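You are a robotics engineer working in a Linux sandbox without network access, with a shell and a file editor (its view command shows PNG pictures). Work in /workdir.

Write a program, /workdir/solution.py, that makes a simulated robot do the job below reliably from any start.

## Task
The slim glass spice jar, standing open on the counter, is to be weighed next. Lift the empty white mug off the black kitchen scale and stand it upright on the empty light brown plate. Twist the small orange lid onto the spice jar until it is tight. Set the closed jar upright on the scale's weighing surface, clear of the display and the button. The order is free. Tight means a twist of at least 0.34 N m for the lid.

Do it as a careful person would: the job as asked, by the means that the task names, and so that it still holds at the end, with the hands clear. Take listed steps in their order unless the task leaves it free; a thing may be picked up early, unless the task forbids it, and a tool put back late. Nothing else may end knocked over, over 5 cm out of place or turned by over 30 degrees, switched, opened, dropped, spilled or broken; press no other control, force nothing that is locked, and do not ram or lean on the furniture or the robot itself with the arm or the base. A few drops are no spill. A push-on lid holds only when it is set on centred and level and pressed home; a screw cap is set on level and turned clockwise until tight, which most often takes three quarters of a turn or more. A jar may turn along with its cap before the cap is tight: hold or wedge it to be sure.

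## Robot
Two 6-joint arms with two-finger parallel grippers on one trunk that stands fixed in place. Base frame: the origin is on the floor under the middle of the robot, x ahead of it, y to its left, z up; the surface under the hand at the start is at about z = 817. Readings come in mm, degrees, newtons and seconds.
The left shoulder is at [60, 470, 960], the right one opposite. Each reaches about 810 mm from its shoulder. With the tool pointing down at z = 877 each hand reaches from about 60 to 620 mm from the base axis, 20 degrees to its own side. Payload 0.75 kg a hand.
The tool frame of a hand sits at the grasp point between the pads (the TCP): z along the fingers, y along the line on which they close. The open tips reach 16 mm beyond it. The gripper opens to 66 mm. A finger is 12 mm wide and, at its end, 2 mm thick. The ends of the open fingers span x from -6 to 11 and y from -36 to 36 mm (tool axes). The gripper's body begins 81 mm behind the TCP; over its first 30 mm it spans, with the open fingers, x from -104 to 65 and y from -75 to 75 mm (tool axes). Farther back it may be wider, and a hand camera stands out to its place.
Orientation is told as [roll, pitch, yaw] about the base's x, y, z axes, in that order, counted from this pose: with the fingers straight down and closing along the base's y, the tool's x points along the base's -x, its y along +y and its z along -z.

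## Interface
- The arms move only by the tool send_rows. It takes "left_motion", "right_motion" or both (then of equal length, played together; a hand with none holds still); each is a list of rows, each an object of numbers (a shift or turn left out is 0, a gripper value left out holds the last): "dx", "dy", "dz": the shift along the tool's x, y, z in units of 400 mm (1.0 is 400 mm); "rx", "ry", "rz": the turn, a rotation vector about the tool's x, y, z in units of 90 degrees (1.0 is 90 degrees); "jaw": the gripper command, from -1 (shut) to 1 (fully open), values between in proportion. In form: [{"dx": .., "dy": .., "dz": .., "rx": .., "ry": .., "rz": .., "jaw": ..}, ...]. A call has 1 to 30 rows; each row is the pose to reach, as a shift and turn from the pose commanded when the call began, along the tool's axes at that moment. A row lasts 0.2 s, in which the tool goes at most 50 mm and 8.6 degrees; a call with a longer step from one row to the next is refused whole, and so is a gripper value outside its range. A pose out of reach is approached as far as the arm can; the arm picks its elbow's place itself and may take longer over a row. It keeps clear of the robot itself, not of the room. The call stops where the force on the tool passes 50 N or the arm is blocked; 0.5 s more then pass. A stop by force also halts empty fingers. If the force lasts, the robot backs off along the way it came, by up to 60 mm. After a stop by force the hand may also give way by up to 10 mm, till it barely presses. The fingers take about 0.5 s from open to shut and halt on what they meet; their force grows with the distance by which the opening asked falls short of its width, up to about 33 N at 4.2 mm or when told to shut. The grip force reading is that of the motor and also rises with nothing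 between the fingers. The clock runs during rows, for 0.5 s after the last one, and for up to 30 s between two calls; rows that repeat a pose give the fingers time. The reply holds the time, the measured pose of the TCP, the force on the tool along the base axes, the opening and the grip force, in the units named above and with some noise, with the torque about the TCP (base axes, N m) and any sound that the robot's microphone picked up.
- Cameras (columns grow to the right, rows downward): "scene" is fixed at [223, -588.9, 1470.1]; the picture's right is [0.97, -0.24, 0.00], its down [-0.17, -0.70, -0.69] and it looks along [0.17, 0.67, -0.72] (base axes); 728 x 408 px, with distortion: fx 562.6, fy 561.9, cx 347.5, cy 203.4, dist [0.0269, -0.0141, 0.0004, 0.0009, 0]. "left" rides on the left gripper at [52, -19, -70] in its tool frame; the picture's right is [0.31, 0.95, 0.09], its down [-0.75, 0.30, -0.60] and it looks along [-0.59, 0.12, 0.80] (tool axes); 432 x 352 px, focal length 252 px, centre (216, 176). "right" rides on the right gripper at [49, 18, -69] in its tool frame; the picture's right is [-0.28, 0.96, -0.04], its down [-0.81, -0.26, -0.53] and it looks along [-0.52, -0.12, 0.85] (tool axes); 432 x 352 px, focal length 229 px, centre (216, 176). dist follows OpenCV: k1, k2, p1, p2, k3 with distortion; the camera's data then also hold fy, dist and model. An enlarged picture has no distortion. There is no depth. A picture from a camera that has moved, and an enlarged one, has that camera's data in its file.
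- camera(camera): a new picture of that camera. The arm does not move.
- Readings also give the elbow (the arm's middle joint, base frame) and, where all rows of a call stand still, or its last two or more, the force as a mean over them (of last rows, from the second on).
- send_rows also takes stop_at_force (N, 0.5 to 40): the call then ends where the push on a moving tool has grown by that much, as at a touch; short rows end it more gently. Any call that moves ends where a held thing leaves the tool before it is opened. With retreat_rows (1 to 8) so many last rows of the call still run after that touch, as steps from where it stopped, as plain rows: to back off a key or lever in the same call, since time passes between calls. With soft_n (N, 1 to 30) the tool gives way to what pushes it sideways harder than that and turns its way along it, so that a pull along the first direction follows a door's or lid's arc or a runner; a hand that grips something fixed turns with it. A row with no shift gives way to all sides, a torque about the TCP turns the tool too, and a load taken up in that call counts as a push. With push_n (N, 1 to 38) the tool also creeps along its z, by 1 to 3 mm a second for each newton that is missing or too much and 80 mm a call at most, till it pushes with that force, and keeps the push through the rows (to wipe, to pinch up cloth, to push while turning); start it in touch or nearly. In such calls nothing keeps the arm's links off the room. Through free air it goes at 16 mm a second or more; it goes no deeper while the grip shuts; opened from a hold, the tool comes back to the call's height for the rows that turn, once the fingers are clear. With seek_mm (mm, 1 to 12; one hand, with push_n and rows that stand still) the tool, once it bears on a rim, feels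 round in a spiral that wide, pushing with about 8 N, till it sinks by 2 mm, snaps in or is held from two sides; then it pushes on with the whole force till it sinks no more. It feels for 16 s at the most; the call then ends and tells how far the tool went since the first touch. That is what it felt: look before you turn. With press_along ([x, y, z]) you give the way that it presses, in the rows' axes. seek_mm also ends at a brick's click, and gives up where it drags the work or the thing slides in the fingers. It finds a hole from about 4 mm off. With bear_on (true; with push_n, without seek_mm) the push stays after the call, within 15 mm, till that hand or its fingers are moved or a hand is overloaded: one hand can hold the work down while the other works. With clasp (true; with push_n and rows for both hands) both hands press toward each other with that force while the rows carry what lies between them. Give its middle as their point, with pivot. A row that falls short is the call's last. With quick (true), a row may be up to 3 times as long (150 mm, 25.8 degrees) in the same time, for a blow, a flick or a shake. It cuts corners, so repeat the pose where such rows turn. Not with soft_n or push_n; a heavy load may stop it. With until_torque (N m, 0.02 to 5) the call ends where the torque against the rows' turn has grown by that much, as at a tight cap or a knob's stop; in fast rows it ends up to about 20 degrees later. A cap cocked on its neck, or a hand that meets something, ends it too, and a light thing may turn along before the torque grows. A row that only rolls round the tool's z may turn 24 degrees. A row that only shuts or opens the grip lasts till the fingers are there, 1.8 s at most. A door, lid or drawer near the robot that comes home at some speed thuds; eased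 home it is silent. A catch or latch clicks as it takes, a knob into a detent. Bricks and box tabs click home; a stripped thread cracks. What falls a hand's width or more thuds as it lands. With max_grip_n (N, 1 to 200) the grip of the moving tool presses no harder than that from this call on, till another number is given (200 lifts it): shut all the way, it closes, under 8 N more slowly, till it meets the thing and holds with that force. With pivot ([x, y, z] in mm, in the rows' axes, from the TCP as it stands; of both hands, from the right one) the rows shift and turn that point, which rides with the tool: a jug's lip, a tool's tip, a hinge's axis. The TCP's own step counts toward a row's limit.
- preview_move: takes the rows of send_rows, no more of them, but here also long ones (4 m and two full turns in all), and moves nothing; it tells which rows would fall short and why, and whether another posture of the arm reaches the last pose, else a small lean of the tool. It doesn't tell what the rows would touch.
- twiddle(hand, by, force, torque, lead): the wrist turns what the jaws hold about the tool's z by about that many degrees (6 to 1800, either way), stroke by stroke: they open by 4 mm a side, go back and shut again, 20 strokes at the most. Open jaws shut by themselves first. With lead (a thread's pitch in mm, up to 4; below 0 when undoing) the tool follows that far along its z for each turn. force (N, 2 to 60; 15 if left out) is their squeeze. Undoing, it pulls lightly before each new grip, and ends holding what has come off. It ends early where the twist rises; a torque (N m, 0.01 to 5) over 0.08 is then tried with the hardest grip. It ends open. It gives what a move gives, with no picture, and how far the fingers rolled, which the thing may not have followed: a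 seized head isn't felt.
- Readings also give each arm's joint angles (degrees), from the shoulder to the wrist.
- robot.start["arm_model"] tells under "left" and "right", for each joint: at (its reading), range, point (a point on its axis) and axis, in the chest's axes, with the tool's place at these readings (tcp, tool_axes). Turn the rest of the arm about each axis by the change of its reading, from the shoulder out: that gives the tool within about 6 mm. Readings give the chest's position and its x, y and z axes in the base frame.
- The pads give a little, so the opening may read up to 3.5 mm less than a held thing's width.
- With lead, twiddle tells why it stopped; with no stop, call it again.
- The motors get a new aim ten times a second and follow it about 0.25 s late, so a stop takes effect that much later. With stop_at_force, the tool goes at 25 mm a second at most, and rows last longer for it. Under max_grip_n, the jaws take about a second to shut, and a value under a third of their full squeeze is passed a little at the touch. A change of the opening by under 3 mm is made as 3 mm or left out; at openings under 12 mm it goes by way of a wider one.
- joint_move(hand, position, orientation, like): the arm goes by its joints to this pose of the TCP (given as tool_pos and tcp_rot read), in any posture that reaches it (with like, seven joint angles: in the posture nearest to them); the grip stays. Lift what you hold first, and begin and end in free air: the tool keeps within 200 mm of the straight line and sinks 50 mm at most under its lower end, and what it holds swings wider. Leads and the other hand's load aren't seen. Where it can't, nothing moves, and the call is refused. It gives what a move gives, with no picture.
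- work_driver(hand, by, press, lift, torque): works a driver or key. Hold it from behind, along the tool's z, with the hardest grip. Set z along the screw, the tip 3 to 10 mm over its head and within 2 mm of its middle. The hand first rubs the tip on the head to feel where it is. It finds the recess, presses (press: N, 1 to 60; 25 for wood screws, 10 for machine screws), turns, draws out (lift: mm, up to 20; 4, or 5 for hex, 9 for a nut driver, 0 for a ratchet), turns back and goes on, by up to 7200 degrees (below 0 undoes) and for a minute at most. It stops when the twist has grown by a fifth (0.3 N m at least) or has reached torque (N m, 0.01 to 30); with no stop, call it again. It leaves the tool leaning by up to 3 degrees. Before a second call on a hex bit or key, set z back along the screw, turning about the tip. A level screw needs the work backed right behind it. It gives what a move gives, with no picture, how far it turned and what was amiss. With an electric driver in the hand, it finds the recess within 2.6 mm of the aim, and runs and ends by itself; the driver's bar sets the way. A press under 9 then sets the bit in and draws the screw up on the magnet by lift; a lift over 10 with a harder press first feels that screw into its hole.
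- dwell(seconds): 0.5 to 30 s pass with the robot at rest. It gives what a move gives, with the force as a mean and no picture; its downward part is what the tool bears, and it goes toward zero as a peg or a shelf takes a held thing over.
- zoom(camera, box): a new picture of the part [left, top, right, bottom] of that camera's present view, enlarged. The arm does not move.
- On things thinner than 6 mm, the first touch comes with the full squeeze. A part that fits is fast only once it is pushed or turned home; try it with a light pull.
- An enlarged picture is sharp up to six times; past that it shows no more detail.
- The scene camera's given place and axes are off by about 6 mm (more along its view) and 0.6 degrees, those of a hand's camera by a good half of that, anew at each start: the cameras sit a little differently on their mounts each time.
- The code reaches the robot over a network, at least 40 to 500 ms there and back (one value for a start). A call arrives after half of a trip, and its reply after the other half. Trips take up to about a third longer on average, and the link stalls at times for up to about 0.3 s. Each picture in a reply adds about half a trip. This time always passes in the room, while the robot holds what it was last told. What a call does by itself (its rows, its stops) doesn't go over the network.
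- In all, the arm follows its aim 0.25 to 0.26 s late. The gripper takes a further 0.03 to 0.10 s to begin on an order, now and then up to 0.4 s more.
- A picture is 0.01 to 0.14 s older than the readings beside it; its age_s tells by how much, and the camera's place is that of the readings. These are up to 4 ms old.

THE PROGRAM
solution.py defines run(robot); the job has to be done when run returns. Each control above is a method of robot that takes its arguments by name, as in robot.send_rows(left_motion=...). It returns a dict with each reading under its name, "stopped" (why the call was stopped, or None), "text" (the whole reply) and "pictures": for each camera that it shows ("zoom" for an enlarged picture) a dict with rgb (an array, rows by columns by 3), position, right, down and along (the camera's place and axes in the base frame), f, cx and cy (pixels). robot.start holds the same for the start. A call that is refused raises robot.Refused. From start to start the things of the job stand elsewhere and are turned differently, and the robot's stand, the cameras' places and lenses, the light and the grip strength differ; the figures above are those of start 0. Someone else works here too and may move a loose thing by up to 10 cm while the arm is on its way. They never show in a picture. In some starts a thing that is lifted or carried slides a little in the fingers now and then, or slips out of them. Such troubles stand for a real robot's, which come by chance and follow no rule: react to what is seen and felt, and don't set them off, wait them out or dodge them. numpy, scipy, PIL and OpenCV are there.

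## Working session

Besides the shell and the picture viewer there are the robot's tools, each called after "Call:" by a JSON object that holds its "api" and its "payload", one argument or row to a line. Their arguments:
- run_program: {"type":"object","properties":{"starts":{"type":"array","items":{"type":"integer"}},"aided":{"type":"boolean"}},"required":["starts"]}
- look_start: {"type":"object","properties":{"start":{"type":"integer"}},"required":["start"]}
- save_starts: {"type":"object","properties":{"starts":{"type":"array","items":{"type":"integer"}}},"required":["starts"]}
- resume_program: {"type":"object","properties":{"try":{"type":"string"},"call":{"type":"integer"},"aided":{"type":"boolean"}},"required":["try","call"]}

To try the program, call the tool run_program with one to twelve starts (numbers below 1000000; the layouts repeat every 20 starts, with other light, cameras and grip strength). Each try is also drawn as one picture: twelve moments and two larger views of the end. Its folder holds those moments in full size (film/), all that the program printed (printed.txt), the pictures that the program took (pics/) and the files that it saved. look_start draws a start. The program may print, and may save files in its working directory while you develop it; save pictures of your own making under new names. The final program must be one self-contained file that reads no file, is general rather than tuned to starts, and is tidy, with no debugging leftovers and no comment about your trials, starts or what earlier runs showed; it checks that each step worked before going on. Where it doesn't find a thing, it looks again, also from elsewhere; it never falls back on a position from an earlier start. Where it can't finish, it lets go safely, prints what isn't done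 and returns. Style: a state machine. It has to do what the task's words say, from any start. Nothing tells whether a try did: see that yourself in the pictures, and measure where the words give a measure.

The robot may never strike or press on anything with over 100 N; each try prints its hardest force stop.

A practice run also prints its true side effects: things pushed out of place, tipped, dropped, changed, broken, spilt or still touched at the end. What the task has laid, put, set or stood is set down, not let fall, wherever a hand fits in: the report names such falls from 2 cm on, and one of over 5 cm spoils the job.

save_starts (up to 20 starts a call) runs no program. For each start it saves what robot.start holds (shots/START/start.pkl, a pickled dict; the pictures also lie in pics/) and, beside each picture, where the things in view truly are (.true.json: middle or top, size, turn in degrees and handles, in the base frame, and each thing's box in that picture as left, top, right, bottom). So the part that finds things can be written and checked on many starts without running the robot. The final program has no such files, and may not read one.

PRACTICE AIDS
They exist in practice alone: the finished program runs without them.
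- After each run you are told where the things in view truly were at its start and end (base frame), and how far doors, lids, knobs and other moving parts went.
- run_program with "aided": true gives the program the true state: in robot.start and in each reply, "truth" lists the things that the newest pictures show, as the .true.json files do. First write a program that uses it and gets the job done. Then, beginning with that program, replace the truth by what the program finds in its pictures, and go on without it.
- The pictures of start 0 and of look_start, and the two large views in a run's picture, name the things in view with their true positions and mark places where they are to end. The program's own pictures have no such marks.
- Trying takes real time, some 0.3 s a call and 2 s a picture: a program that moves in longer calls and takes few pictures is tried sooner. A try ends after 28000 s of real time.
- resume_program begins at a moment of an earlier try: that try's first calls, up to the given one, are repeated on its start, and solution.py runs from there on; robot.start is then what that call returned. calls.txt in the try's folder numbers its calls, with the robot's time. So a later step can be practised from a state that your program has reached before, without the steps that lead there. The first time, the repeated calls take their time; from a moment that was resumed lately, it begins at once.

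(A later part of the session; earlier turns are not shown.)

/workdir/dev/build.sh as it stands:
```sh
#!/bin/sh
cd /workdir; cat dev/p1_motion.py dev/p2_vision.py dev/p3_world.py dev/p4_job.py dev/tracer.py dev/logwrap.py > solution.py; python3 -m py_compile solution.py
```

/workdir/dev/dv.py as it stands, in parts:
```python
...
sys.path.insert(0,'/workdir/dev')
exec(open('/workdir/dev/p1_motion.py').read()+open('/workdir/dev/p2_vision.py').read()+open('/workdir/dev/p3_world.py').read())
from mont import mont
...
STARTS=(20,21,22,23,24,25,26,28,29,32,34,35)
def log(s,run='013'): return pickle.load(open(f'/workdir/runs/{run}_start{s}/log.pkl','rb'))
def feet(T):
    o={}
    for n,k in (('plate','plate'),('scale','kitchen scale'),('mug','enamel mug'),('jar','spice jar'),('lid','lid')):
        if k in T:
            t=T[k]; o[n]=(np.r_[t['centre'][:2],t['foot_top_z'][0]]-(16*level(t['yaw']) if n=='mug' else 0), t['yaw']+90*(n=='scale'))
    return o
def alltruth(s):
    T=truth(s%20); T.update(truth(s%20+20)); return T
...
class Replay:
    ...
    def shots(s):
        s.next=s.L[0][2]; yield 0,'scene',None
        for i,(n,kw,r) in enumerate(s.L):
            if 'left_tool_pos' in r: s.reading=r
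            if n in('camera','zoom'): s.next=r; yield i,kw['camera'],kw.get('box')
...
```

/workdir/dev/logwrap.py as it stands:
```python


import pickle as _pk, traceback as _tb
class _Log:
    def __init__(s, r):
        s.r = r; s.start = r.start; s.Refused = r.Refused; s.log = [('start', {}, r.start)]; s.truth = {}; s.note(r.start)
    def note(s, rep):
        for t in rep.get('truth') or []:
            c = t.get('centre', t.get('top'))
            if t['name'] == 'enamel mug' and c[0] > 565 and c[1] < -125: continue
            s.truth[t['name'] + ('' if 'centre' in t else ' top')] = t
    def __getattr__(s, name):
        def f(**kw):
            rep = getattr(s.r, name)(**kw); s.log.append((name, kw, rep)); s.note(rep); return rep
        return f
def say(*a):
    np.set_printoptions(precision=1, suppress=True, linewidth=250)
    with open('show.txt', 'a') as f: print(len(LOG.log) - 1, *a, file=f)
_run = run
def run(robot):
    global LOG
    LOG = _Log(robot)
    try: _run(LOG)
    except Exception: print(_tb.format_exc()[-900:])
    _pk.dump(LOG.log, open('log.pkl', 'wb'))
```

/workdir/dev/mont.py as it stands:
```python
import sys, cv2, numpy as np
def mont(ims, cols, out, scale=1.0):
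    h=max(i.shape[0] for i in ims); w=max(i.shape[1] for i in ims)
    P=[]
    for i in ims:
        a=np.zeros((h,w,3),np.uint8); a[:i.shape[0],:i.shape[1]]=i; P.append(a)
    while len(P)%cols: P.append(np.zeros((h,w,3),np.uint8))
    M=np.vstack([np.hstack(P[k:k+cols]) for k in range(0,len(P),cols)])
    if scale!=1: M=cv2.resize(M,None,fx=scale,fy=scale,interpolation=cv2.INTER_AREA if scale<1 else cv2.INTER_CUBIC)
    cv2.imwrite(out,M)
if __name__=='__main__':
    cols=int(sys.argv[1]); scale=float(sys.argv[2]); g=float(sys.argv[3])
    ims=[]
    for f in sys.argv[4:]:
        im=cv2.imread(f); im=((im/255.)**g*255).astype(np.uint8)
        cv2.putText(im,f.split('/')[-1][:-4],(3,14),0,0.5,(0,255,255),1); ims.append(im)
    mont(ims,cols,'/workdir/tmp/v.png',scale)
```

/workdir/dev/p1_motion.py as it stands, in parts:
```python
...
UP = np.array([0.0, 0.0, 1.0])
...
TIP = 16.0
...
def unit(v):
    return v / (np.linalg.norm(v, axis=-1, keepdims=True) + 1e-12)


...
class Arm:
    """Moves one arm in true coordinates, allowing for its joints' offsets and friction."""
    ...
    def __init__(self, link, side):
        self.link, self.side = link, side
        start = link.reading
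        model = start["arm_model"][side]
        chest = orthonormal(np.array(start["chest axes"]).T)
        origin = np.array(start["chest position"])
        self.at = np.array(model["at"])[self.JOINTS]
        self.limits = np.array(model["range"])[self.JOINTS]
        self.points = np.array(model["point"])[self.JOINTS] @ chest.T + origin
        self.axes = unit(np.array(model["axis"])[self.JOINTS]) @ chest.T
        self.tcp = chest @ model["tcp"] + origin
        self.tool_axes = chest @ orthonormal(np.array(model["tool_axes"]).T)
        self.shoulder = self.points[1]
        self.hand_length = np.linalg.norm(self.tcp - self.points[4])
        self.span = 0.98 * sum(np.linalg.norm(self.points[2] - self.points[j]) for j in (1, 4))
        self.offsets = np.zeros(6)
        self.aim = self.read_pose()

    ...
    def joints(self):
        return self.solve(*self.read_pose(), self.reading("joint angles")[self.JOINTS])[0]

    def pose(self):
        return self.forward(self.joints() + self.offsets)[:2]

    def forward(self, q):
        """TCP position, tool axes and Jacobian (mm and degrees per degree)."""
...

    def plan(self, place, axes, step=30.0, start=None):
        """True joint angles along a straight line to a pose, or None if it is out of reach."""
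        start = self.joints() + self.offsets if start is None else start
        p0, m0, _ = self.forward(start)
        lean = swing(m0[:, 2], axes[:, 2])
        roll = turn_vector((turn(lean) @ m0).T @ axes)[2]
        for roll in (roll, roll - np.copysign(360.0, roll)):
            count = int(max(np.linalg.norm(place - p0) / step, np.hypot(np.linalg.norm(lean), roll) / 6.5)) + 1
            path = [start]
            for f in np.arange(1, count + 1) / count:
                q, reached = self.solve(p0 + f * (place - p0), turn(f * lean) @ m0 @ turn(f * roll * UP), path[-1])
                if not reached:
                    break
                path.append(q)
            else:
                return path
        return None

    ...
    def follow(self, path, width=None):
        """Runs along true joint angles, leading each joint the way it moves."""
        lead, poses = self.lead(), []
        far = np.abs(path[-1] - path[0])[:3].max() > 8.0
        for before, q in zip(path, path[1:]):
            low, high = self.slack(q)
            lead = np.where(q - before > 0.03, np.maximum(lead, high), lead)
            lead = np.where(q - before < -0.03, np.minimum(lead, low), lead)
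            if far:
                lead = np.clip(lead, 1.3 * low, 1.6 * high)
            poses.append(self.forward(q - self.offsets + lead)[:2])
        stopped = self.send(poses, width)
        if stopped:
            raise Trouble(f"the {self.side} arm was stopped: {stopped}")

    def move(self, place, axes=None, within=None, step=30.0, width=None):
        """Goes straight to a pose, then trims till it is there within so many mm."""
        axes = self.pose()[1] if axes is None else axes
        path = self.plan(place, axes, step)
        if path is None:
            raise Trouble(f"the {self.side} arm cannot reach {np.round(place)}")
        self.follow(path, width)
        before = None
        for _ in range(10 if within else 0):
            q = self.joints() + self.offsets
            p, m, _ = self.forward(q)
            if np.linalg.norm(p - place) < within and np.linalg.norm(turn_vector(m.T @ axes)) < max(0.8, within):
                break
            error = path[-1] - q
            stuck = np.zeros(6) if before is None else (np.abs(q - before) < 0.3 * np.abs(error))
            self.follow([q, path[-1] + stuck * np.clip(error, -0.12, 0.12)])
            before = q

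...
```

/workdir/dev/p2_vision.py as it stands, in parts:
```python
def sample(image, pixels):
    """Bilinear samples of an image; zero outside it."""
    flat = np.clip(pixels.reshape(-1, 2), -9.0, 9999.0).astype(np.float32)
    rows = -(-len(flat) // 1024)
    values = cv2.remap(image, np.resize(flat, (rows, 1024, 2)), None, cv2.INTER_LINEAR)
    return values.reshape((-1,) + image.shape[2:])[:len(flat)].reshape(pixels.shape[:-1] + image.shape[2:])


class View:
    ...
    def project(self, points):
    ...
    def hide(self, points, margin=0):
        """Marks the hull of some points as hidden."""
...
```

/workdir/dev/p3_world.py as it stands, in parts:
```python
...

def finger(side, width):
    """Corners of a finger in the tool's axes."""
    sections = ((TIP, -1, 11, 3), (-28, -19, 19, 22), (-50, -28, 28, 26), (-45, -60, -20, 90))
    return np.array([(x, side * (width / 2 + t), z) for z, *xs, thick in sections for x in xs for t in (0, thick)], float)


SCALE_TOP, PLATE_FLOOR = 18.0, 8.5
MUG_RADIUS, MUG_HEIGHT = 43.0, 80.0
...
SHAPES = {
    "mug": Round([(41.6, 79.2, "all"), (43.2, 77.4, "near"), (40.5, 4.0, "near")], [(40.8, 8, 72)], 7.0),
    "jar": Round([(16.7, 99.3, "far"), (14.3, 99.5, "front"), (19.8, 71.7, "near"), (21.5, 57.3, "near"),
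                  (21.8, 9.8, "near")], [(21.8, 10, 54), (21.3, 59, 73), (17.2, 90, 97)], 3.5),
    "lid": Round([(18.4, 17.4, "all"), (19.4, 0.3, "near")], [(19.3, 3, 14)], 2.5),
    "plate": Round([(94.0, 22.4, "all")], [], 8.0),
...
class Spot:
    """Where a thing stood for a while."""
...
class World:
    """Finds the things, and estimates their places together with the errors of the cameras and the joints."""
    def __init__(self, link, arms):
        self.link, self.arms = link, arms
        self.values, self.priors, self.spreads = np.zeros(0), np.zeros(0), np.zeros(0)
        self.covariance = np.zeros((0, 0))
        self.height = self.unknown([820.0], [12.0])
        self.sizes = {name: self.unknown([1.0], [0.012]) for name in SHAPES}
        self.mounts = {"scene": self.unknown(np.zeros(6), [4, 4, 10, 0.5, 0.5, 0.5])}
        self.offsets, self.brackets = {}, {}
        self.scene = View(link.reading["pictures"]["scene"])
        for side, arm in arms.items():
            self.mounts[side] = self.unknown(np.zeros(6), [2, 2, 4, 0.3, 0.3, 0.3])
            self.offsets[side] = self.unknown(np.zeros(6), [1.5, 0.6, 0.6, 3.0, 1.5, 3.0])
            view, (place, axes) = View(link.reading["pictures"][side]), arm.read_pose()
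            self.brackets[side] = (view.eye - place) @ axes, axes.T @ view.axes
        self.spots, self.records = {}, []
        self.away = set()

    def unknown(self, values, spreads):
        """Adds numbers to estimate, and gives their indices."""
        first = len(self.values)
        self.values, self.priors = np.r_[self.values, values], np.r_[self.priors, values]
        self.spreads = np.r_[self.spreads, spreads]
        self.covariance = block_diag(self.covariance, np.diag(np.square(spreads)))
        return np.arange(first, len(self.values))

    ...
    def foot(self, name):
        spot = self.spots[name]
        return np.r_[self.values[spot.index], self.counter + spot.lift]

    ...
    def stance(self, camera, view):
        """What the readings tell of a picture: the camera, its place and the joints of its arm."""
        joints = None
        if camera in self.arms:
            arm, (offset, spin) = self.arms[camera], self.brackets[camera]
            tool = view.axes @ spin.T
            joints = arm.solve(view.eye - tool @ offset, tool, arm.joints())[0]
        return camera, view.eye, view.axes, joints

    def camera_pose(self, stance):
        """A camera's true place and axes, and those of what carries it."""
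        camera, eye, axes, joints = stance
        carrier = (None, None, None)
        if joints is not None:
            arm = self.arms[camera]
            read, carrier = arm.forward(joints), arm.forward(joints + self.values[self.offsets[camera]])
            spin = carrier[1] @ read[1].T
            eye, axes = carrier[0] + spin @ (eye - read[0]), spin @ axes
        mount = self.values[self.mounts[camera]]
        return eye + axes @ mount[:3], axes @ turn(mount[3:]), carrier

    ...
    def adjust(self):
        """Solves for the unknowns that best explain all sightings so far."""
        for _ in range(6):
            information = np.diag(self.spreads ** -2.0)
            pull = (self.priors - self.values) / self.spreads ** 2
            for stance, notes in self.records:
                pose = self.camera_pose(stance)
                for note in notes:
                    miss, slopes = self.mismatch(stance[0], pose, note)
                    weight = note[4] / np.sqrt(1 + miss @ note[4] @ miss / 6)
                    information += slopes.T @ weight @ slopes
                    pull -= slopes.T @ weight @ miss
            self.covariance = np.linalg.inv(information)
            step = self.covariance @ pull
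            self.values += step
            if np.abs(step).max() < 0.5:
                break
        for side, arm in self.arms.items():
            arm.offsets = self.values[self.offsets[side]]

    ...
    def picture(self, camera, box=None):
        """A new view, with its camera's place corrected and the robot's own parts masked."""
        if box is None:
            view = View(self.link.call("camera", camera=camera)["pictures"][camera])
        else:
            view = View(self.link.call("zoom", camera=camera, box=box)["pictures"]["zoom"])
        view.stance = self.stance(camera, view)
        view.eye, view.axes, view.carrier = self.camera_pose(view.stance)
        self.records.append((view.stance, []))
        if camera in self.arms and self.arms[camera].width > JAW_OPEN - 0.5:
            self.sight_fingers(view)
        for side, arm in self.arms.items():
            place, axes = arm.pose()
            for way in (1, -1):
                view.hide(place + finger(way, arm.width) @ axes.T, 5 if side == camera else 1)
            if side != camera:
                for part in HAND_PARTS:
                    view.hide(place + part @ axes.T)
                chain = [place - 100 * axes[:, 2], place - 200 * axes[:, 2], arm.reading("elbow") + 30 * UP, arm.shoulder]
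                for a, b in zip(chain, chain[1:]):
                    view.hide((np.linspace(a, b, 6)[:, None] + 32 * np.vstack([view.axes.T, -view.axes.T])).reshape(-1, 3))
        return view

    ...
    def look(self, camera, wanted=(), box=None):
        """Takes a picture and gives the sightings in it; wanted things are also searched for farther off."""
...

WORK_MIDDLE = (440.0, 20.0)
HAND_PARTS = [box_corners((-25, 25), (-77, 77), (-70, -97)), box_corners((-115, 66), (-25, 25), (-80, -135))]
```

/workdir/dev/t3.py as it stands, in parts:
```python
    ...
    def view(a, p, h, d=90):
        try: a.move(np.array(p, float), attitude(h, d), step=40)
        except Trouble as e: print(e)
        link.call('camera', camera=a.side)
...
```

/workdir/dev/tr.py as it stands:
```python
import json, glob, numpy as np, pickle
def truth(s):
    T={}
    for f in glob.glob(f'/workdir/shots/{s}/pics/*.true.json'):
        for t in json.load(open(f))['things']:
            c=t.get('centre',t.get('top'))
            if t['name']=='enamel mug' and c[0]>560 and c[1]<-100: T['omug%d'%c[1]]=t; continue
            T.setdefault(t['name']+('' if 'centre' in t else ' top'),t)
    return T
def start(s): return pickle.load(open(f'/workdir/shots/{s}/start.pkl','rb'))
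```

```bash
cd /workdir; for d in $(ls -d runs/* | tail -3); do echo $d; cut -c1-170 $d/show.txt; done
```

```text
runs/014_start20
1   look scene mug68 plate65 scale73 jar64 NO-lid
2   look scene mug64 scale68 jar75 NO-lid
3   look scene mug63 scale67 jar61 NO-lid
4   look scene mug59 plate65 NO-lid
8   look right mug56 scale62 lid72 jar59
10   look right mug75 scale68 lid85 jar61
12   look right lid82 jar66
15   look left mug50 scale51 lid70
17   look left plate63
19   look left mug67 scale57
19 == survey t48 m[ 4.7  4.5 -0.1] j[ 4.9  2.7 -0.1] l[ 7.2  3.3 -0.1]
21   look left mug65
23   look left mug59
26   grip left 4.0 32.3
26 == take_mug t59 j[ 4.8  2.9 -0.1] l[ 6.9  3.5 -0.1]
29   held mug True q0.78 sh0.30 [-0.6 -2.7  4. ] lean [-0.1  0.3]
31   look left NO-plate
32   look scene plate53 scale73
33   held mug True q0.72 sh0.34 [-0.1  0.7 -0.1] lean [-0.5  0.8]
38   lower True 5.8/4 1.7/4 0.8/11 0.7/8
44   look left mug74 plate67
45 == place_mug t87 m[1.7 4.2 2.2] j[4.7 1.9 1.7] l[6.3 2.5 1.7]
48   look right lid89 jar53
50   look right lid79
56   grip right 38.1 22.8
58   held lid True q0.93 sh0.59 [-0.   0.2  0.3] lean [ 0.9 -1.7]
59 == take_lid t110 m[1.9 4.5 1.8] j[5.1 2.  1.3]
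62   look left NO-jar
63   look scene jar71
65   look left jar41
67   grip left 41.6 32.6
68   look left
68 == hold_jar t123 m[1.1 5.2 3.8] j[5.4 3.  3.3]
70   held lid True q0.95 sh0.25 [-0.6  0.2 -1.5] lean [ 0.4 -0.4]
71   look right jar59
83 hover w 41.6 38.1 Rz 126.3 lid-jar [  1.   2. 106.] tilt 2 0 rel 248 jyaw -56
91   lower True 12.5/3 9.1/2 6.4/6 3.2/5 -0.3/4 -0.0/11 -0.1/18
92 seated w 41.6 38.1 Rz 107.5 lid-jar [ 0.  1. 88.] tilt 1 1 rel 249 jyaw -56
92 == seat_lid t150 m[1.  5.  3.7] j[4.7 2.3 3.2]
101 stroke w 41.6 38.1 Rz 106.4 4 10 12 11 16 13 11 9 lid-jar [ 0.  0. 87.] tilt 0 0 rel 308 jyaw -56
108   grip right 37.6 33.3
117 stroke w 41.6 37.6 Rz 110.9 8 4 7 9 6 8 6 4 lid-jar [ 0.  1. 88.] tilt 1 1 rel 8 jyaw -56
123   grip right 37.8 32.9
132 stroke w 41.6 37.8 Rz 108.4 5 11 14 13 7 15 12 10 lid-jar [ 0.  0. 86.] tilt 1 1 rel 67 jyaw -56
146   grip right 38.1 33.0
155 stroke w 41.6 38.1 Rz 108.2 10 5 9 11 5 3 0 12 lid-jar [ 0.  0. 85.] tilt 1 0 rel 126 jyaw -55
164   grip right 37.6 33.0
170 tight w 41.6 37.6 Rz 107.2 10 10 5 9 11 5 3 0 12 13 16 16 16 102 lid-jar [ 0.  0. 85.] tilt 0 0 rel 159 jyaw -55
170 == tighten t263 m[1.  5.  3.7] j[3.7 2.3 3.2]
185   lower True 5.3/6 0.9/5 0.6/6 0.7/7
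186 down w 41.6 65.6 Rz 218.2 lid-jar [ 0. -1. 85.] tilt 0 0 rel 158 jyaw -55
192   look scene mug68 plate58 scale73 jar46
193 end w 66.0 65.6 Rz 218.1 lid-jar [ 0.  0. 85.] tilt 0 0 rel 157 jyaw -55
193 == place_jar t298 m[1.9 5.1 3.9] j[5.9 4.  3.4]
runs/014_start23
1   look scene mug64 plate85 scale76 lid75 NO-jar
2   look scene mug75 scale70 lid69 jar57
3   look scene mug76 scale77 lid74 jar44
4   look scene plate88
7   look right mug61 scale52 lid83
9   look right mug68 plate84 scale60
11   look right lid83 jar53
14   look left mug70 scale62 lid79 jar45
16   look left plate77
18   look left mug52 plate79 scale66
18 == survey t43 m[ 1.6 -1.  -3.7] j[ 1.4 -2.6 -3.7] l[ 2.  -3.2 -3.7]
20   look left mug75 jar45
22   look left mug66 lid68
25   grip left 3.8 33.3
25 == take_mug t54 j[ 1.2 -2.2 -3.5] l[ 1.5 -2.8 -3.5]
28   held mug True q0.46 sh0.26 [ 7.5  0.4 -2.5] lean [-1.  -1.1]
30   look left NO-plate
31   look scene plate76
32   held mug False q0.43 sh0.27 [-0.3  0.6 -0.3] lean [-0.4  0.1]
runs/014_start35
1   look scene mug71 plate77 scale62 lid84 jar45
2   look scene mug73 scale54 lid83 jar56
3   look scene mug77 plate75 scale57 lid81 jar56
4   look scene mug66 plate77
7   look right scale61 lid81 jar54
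9   look right mug75 plate84 scale61 lid88
11   look right lid84 jar56
14   look left mug51 scale60 lid81 jar60
16   look left plate75
18   look left mug73 scale48
18 == survey t43 m[ 1.8  2.  -3.3] j[ 1.9  1.6 -3.3] l[ 2.   0.9 -3.3]
20   look left mug74 lid70
22   look left mug67 lid67
26   grip left 5.1 33.1
26 == take_mug t54 j[ 1.9  1.5 -2.9] l[ 2.   0.8 -2.9]
29   held mug False q0.78 sh0.17 [-5.3  0.3  4.6] lean [-0.5 -0.5]
```

```bash
cd /workdir/runs && python3 ../dev/mont.py 4 0.9 0.8 014_start20/v0{21l,23l,29h,31l,50r,58h,62l,65l,68l,71r}.jpg 014_start23/v032h.jpg 014_start35/v029h.jpg; python3 -c "
import pickle
L=pickle.load(open('014_start20/log.pkl','rb'))
print({k for n,kw,r in L for k in r}-set(L[5][2])); print(L[169][2]['text'][:150]); print([ (i,l) for i,(n,kw,r) in enumerate(L) for l in r.get('text','').split('\n') if 'sound' in l or 'heard' in l or 'microph' in l])"
```

```text
{'2.05 times; it has an f, cx and cy of its own', 'left_mean force', '2.51 times; it has an f, cx and cy of its own', '2.79 times; it has an f, cx and cy of its own', '2.09 times; it has an f, cx and cy of its own', "right joints allow a turn about the tool's z of", 'arm_model', '2.27 times; it has an f, cx and cy of its own', 'taken', 'right_mean force'}
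t: 263.1
left_tool_pos: [365.4, -168.6, 866.7]
left_tcp_rot: [2.5, -70.4, -39.6]
left_ft_force: [-1.4, 9.1, 3.2]
left_mean force: [-1.72, 8.58, 4.53]

[]
```

View /workdir/tmp/v.png

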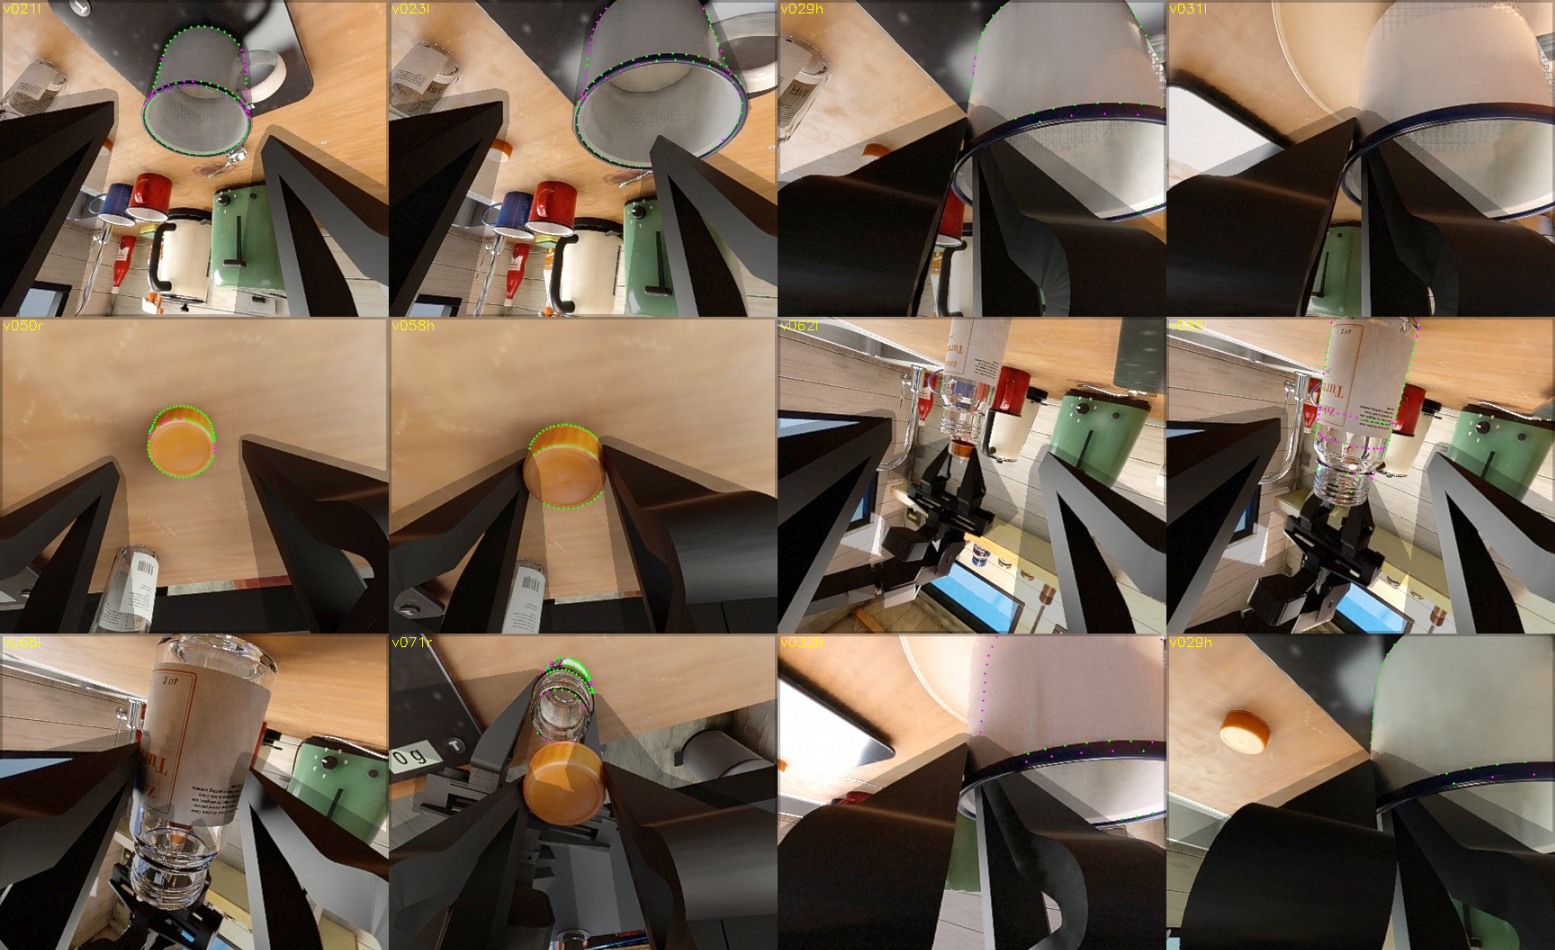

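```bash
cd /workdir/dev && cat > an14.py <<'E'
from dv import *
R=Replay(log(20,'014')); arms={k:Arm(R,k) for k in('left','right')}; W=World(R,arms); ims=[]
for i,cam,box in R.shots():
    if i<24 or 44<i<51: W.look(cam,set(SHAPES)-set(W.spots),box)
    if i in(62,65,68,83):
        v=W.picture(cam,box); f=W.foot('jar'); u=unit((v.eye-f)*[1,1,0]); print(i,v.eye-f)
        Y,Z=np.meshgrid(np.arange(-28,28,1/6),np.arange(128,-6,-1/6))
        for k in ((0,1) if i==68 else (0,)):
            P=f+Y[...,None]*np.cross(UP,u)+Z[...,None]*UP+k*u*np.sqrt(np.maximum(np.where(Z<80,21.6,16.5)**2-Y*Y,0))[...,None]
            im=(sample(v.rgb,v.project(P))[:,:,::-1]**.8*255).astype(np.uint8).copy()
            for z in range(0,121,10):
                for y in(-21.5,-17,0,17,21.5): cv2.circle(im,(int((y+28)*6),(128-z)*6),2,(0,255,0),-1)
            ims.append(im)
mont(ims,5,'../tmp/v.png',.9)
E
python3 an14.py
```

```text
62 [-160.7  102.5   72.5]
65 [-111.1   67.2   43. ]
68 [-77.   42.6  26.1]
83 [-77.   42.6  26.1]
```

View /workdir/tmp/v.png

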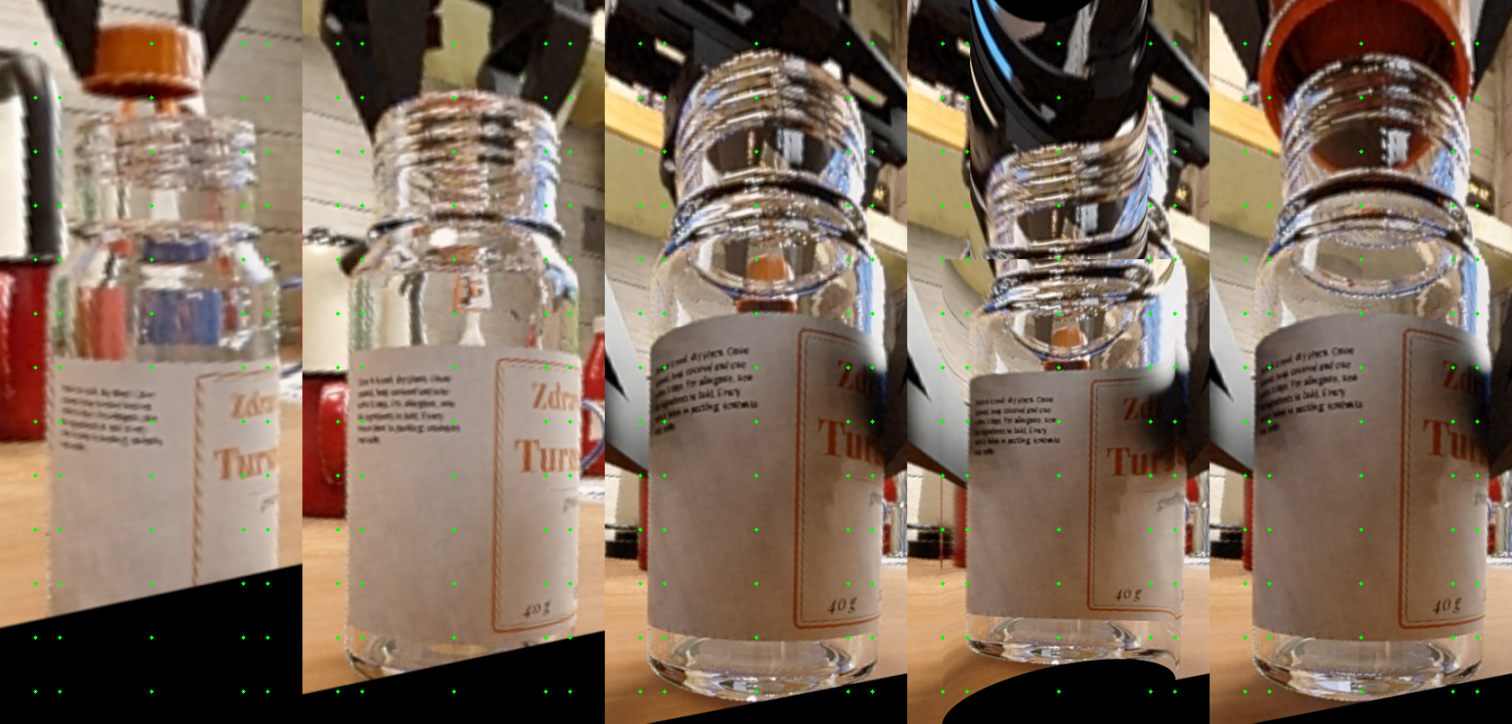

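```bash
cd /workdir/dev && python3 - <<'E'
p='p1_motion.py'; s=open(p).read()
s=s.replace("        self.offsets = np.zeros(6)\n","        self.errors = np.zeros(12)\n")
s=s.replace('''    def pose(self):
        return self.forward(self.joints() + self.offsets)[:2]
''','''    def error_terms(self, q):
        """The matrix that gives the joints' errors from their offsets and their sag under the hand's weight."""
        return np.hstack([np.eye(6), -np.diag(self.forward(q)[2][2])])

    def true_joints(self):
        q = self.joints()
        return q + self.error_terms(q) @ self.errors

    def pose(self):
        return self.forward(self.true_joints())[:2]
''')
s=s.replace('''    def plan(self, place, axes, step=30.0, start=None):''','''    def plan(self, place, axes, step):''').replace("start = self.joints() + self.offsets if start is None else start","start = self.true_joints()")
s=s.replace("self.forward(q - self.offsets + lead)","self.forward(q - self.error_terms(q - self.errors[:6]) @ self.errors + lead)").replace("q = self.joints() + self.offsets","q = self.true_joints()")
open(p,'w').write(s)
p='p3_world.py'; s=open(p).read()
s=s.replace("self.unknown(np.zeros(6), [1.5, 0.6, 0.6, 3.0, 1.5, 3.0])","self.unknown(np.r_[np.zeros(6), SAG], np.r_[OFFSET_SPREAD, SAG_SPREAD])")
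s=s.replace('''            read, carrier = arm.forward(joints), arm.forward(joints + self.values[self.offsets[camera]])
            spin = carrier[1] @ read[1].T
            eye, axes = carrier[0] + spin @ (eye - read[0]), spin @ axes
''','''            place, tool, jacobian = arm.forward(joints + terms @ self.values[self.offsets[camera]])
            carrier, (offset, spin) = (place, tool, jacobian @ terms), self.brackets[camera]
            eye, axes = place + tool @ offset, tool @ spin
''').replace("camera, eye, axes, joints = stance","camera, eye, axes, joints, terms = stance").replace("        joints = None\n","        joints = terms = None\n").replace("        return camera, view.eye, view.axes, joints\n","            terms = arm.error_terms(joints)\n        return camera, view.eye, view.axes, joints, terms\n")
s=s.replace("arm.offsets = ","arm.errors = ")
s=s.replace("WORK_MIDDLE = ","OFFSET_SPREAD = [1.5, 0.6, 0.6, 3.0, 1.5, 3.0]\nSAG, SAG_SPREAD = [0, 0, 0, 0, 0, 0], [0.01, 0.3, 0.3, 0.5, 0.5, 0.01]\nWORK_MIDDLE = ")
a=s.index('def finger('); b=s.index('SCALE_TOP,')
s=s[:a]+'''def finger_parts(side, width):
    """Corners of a finger and of its root, in the tool's axes."""
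    parts = (((TIP, -1, 9, 0, 2), (-50, -25, 27, 6, 26), (-20, -14, 15, 3, 22)), ((-40, -30, 26, 4, 60), (-55, -30, 30, 4, 60)))
    return [np.array([(x, side * (width / 2 + y), z) for z, x0, x1, *ys in part for x in (x0, x1) for y in ys], float)
            for part in parts]


'''+s[b:]
s=s.replace('''            for way in (1, -1):
                view.hide(place + finger(way, arm.width) @ axes.T, 5 if side == camera else 1)
''','''            for part in finger_parts(1, arm.width) + finger_parts(-1, arm.width):
                view.hide(place + part @ axes.T, 3 if side == camera else 1)
''')
open(p,'w').write(s)
E
cat > an15.py <<'E'
from dv import *
from multiprocessing import Pool
cv2.setNumThreads(1)
def one(a):
    s,run=a
    R=Replay(log(s,run)); arms={k:Arm(R,k) for k in('left','right')}; W=World(R,arms); T=alltruth(s); F=feet(T)
    W.values[0]=W.priors[0]=F['lid'][0][2]; W.spreads[0]=.4
    for n in SHAPES: W.spots[n]=Spot(W.unknown(F[n][0][:2],[.5,.5]),18.*(n=='mug'),F[n][1])
    keep=dict(W.spots)
    for i,cam,box in R.shots():
        if cam!='scene': W.look(cam); W.spots=dict(keep)
    return [np.r_[W.values[W.offsets[k]],np.sqrt(np.diag(W.covariance))[W.offsets[k]]] for k in arms]
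O=np.array(sum(Pool(2).map(one,[(s,'004') for s in(0,2,3,8)]+[(s,'013') for s in STARTS]),[]))
np.set_printoptions(precision=2)
print(O[:8,:12]); print('mean',O[:,:12].mean(0),'\nsd',O[:,:12].std(0),'\nerr',O[:,12:].mean(0))
E
export OMP_NUM_THREADS=1; time python3 an15.py
```

```text
[[-0.78 -0.24 -0.05  2.08  0.22 -1.34  0.   -0.01  0.03  0.08 -0.07  0.  ]
 [ 0.56 -0.39  0.09 -0.79 -1.34  4.61  0.    0.02  0.05 -0.09 -0.09 -0.  ]
 [ 0.54  0.6  -0.25 -2.12  1.22  0.8   0.   -0.04 -0.04 -0.08  0.15 -0.  ]
 [-1.56  0.19  0.01  3.32  1.32 -3.35  0.   -0.02 -0.04 -0.1  -0.03  0.  ]
 [ 0.41 -0.32 -0.01  0.03 -0.42  3.36  0.    0.03 -0.02  0.02 -0.01  0.  ]
 [ 0.99  0.52 -0.12 -2.88  0.44 -2.11  0.   -0.   -0.09  0.05  0.23  0.  ]
 [ 0.09 -0.31 -0.01  0.18  0.01 -4.58  0.    0.02 -0.03  0.06  0.03  0.  ]
 [ 1.48  0.64 -0.03 -4.02  0.01  2.96  0.   -0.03 -0.08 -0.02  0.26  0.  ]]
mean [ 0.13 -0.03 -0.02 -0.13  0.06  0.27  0.    0.01 -0.03  0.03  0.03 -0.  ] 
sd [0.96 0.34 0.15 2.24 1.04 2.45 0.   0.03 0.06 0.09 0.08 0.  ] 
err [0.13 0.44 0.53 0.16 0.35 0.36 0.01 0.04 0.12 0.31 0.3  0.01]
real	0m34.942s
user	0m59.910s
sys	0m1.969s
```

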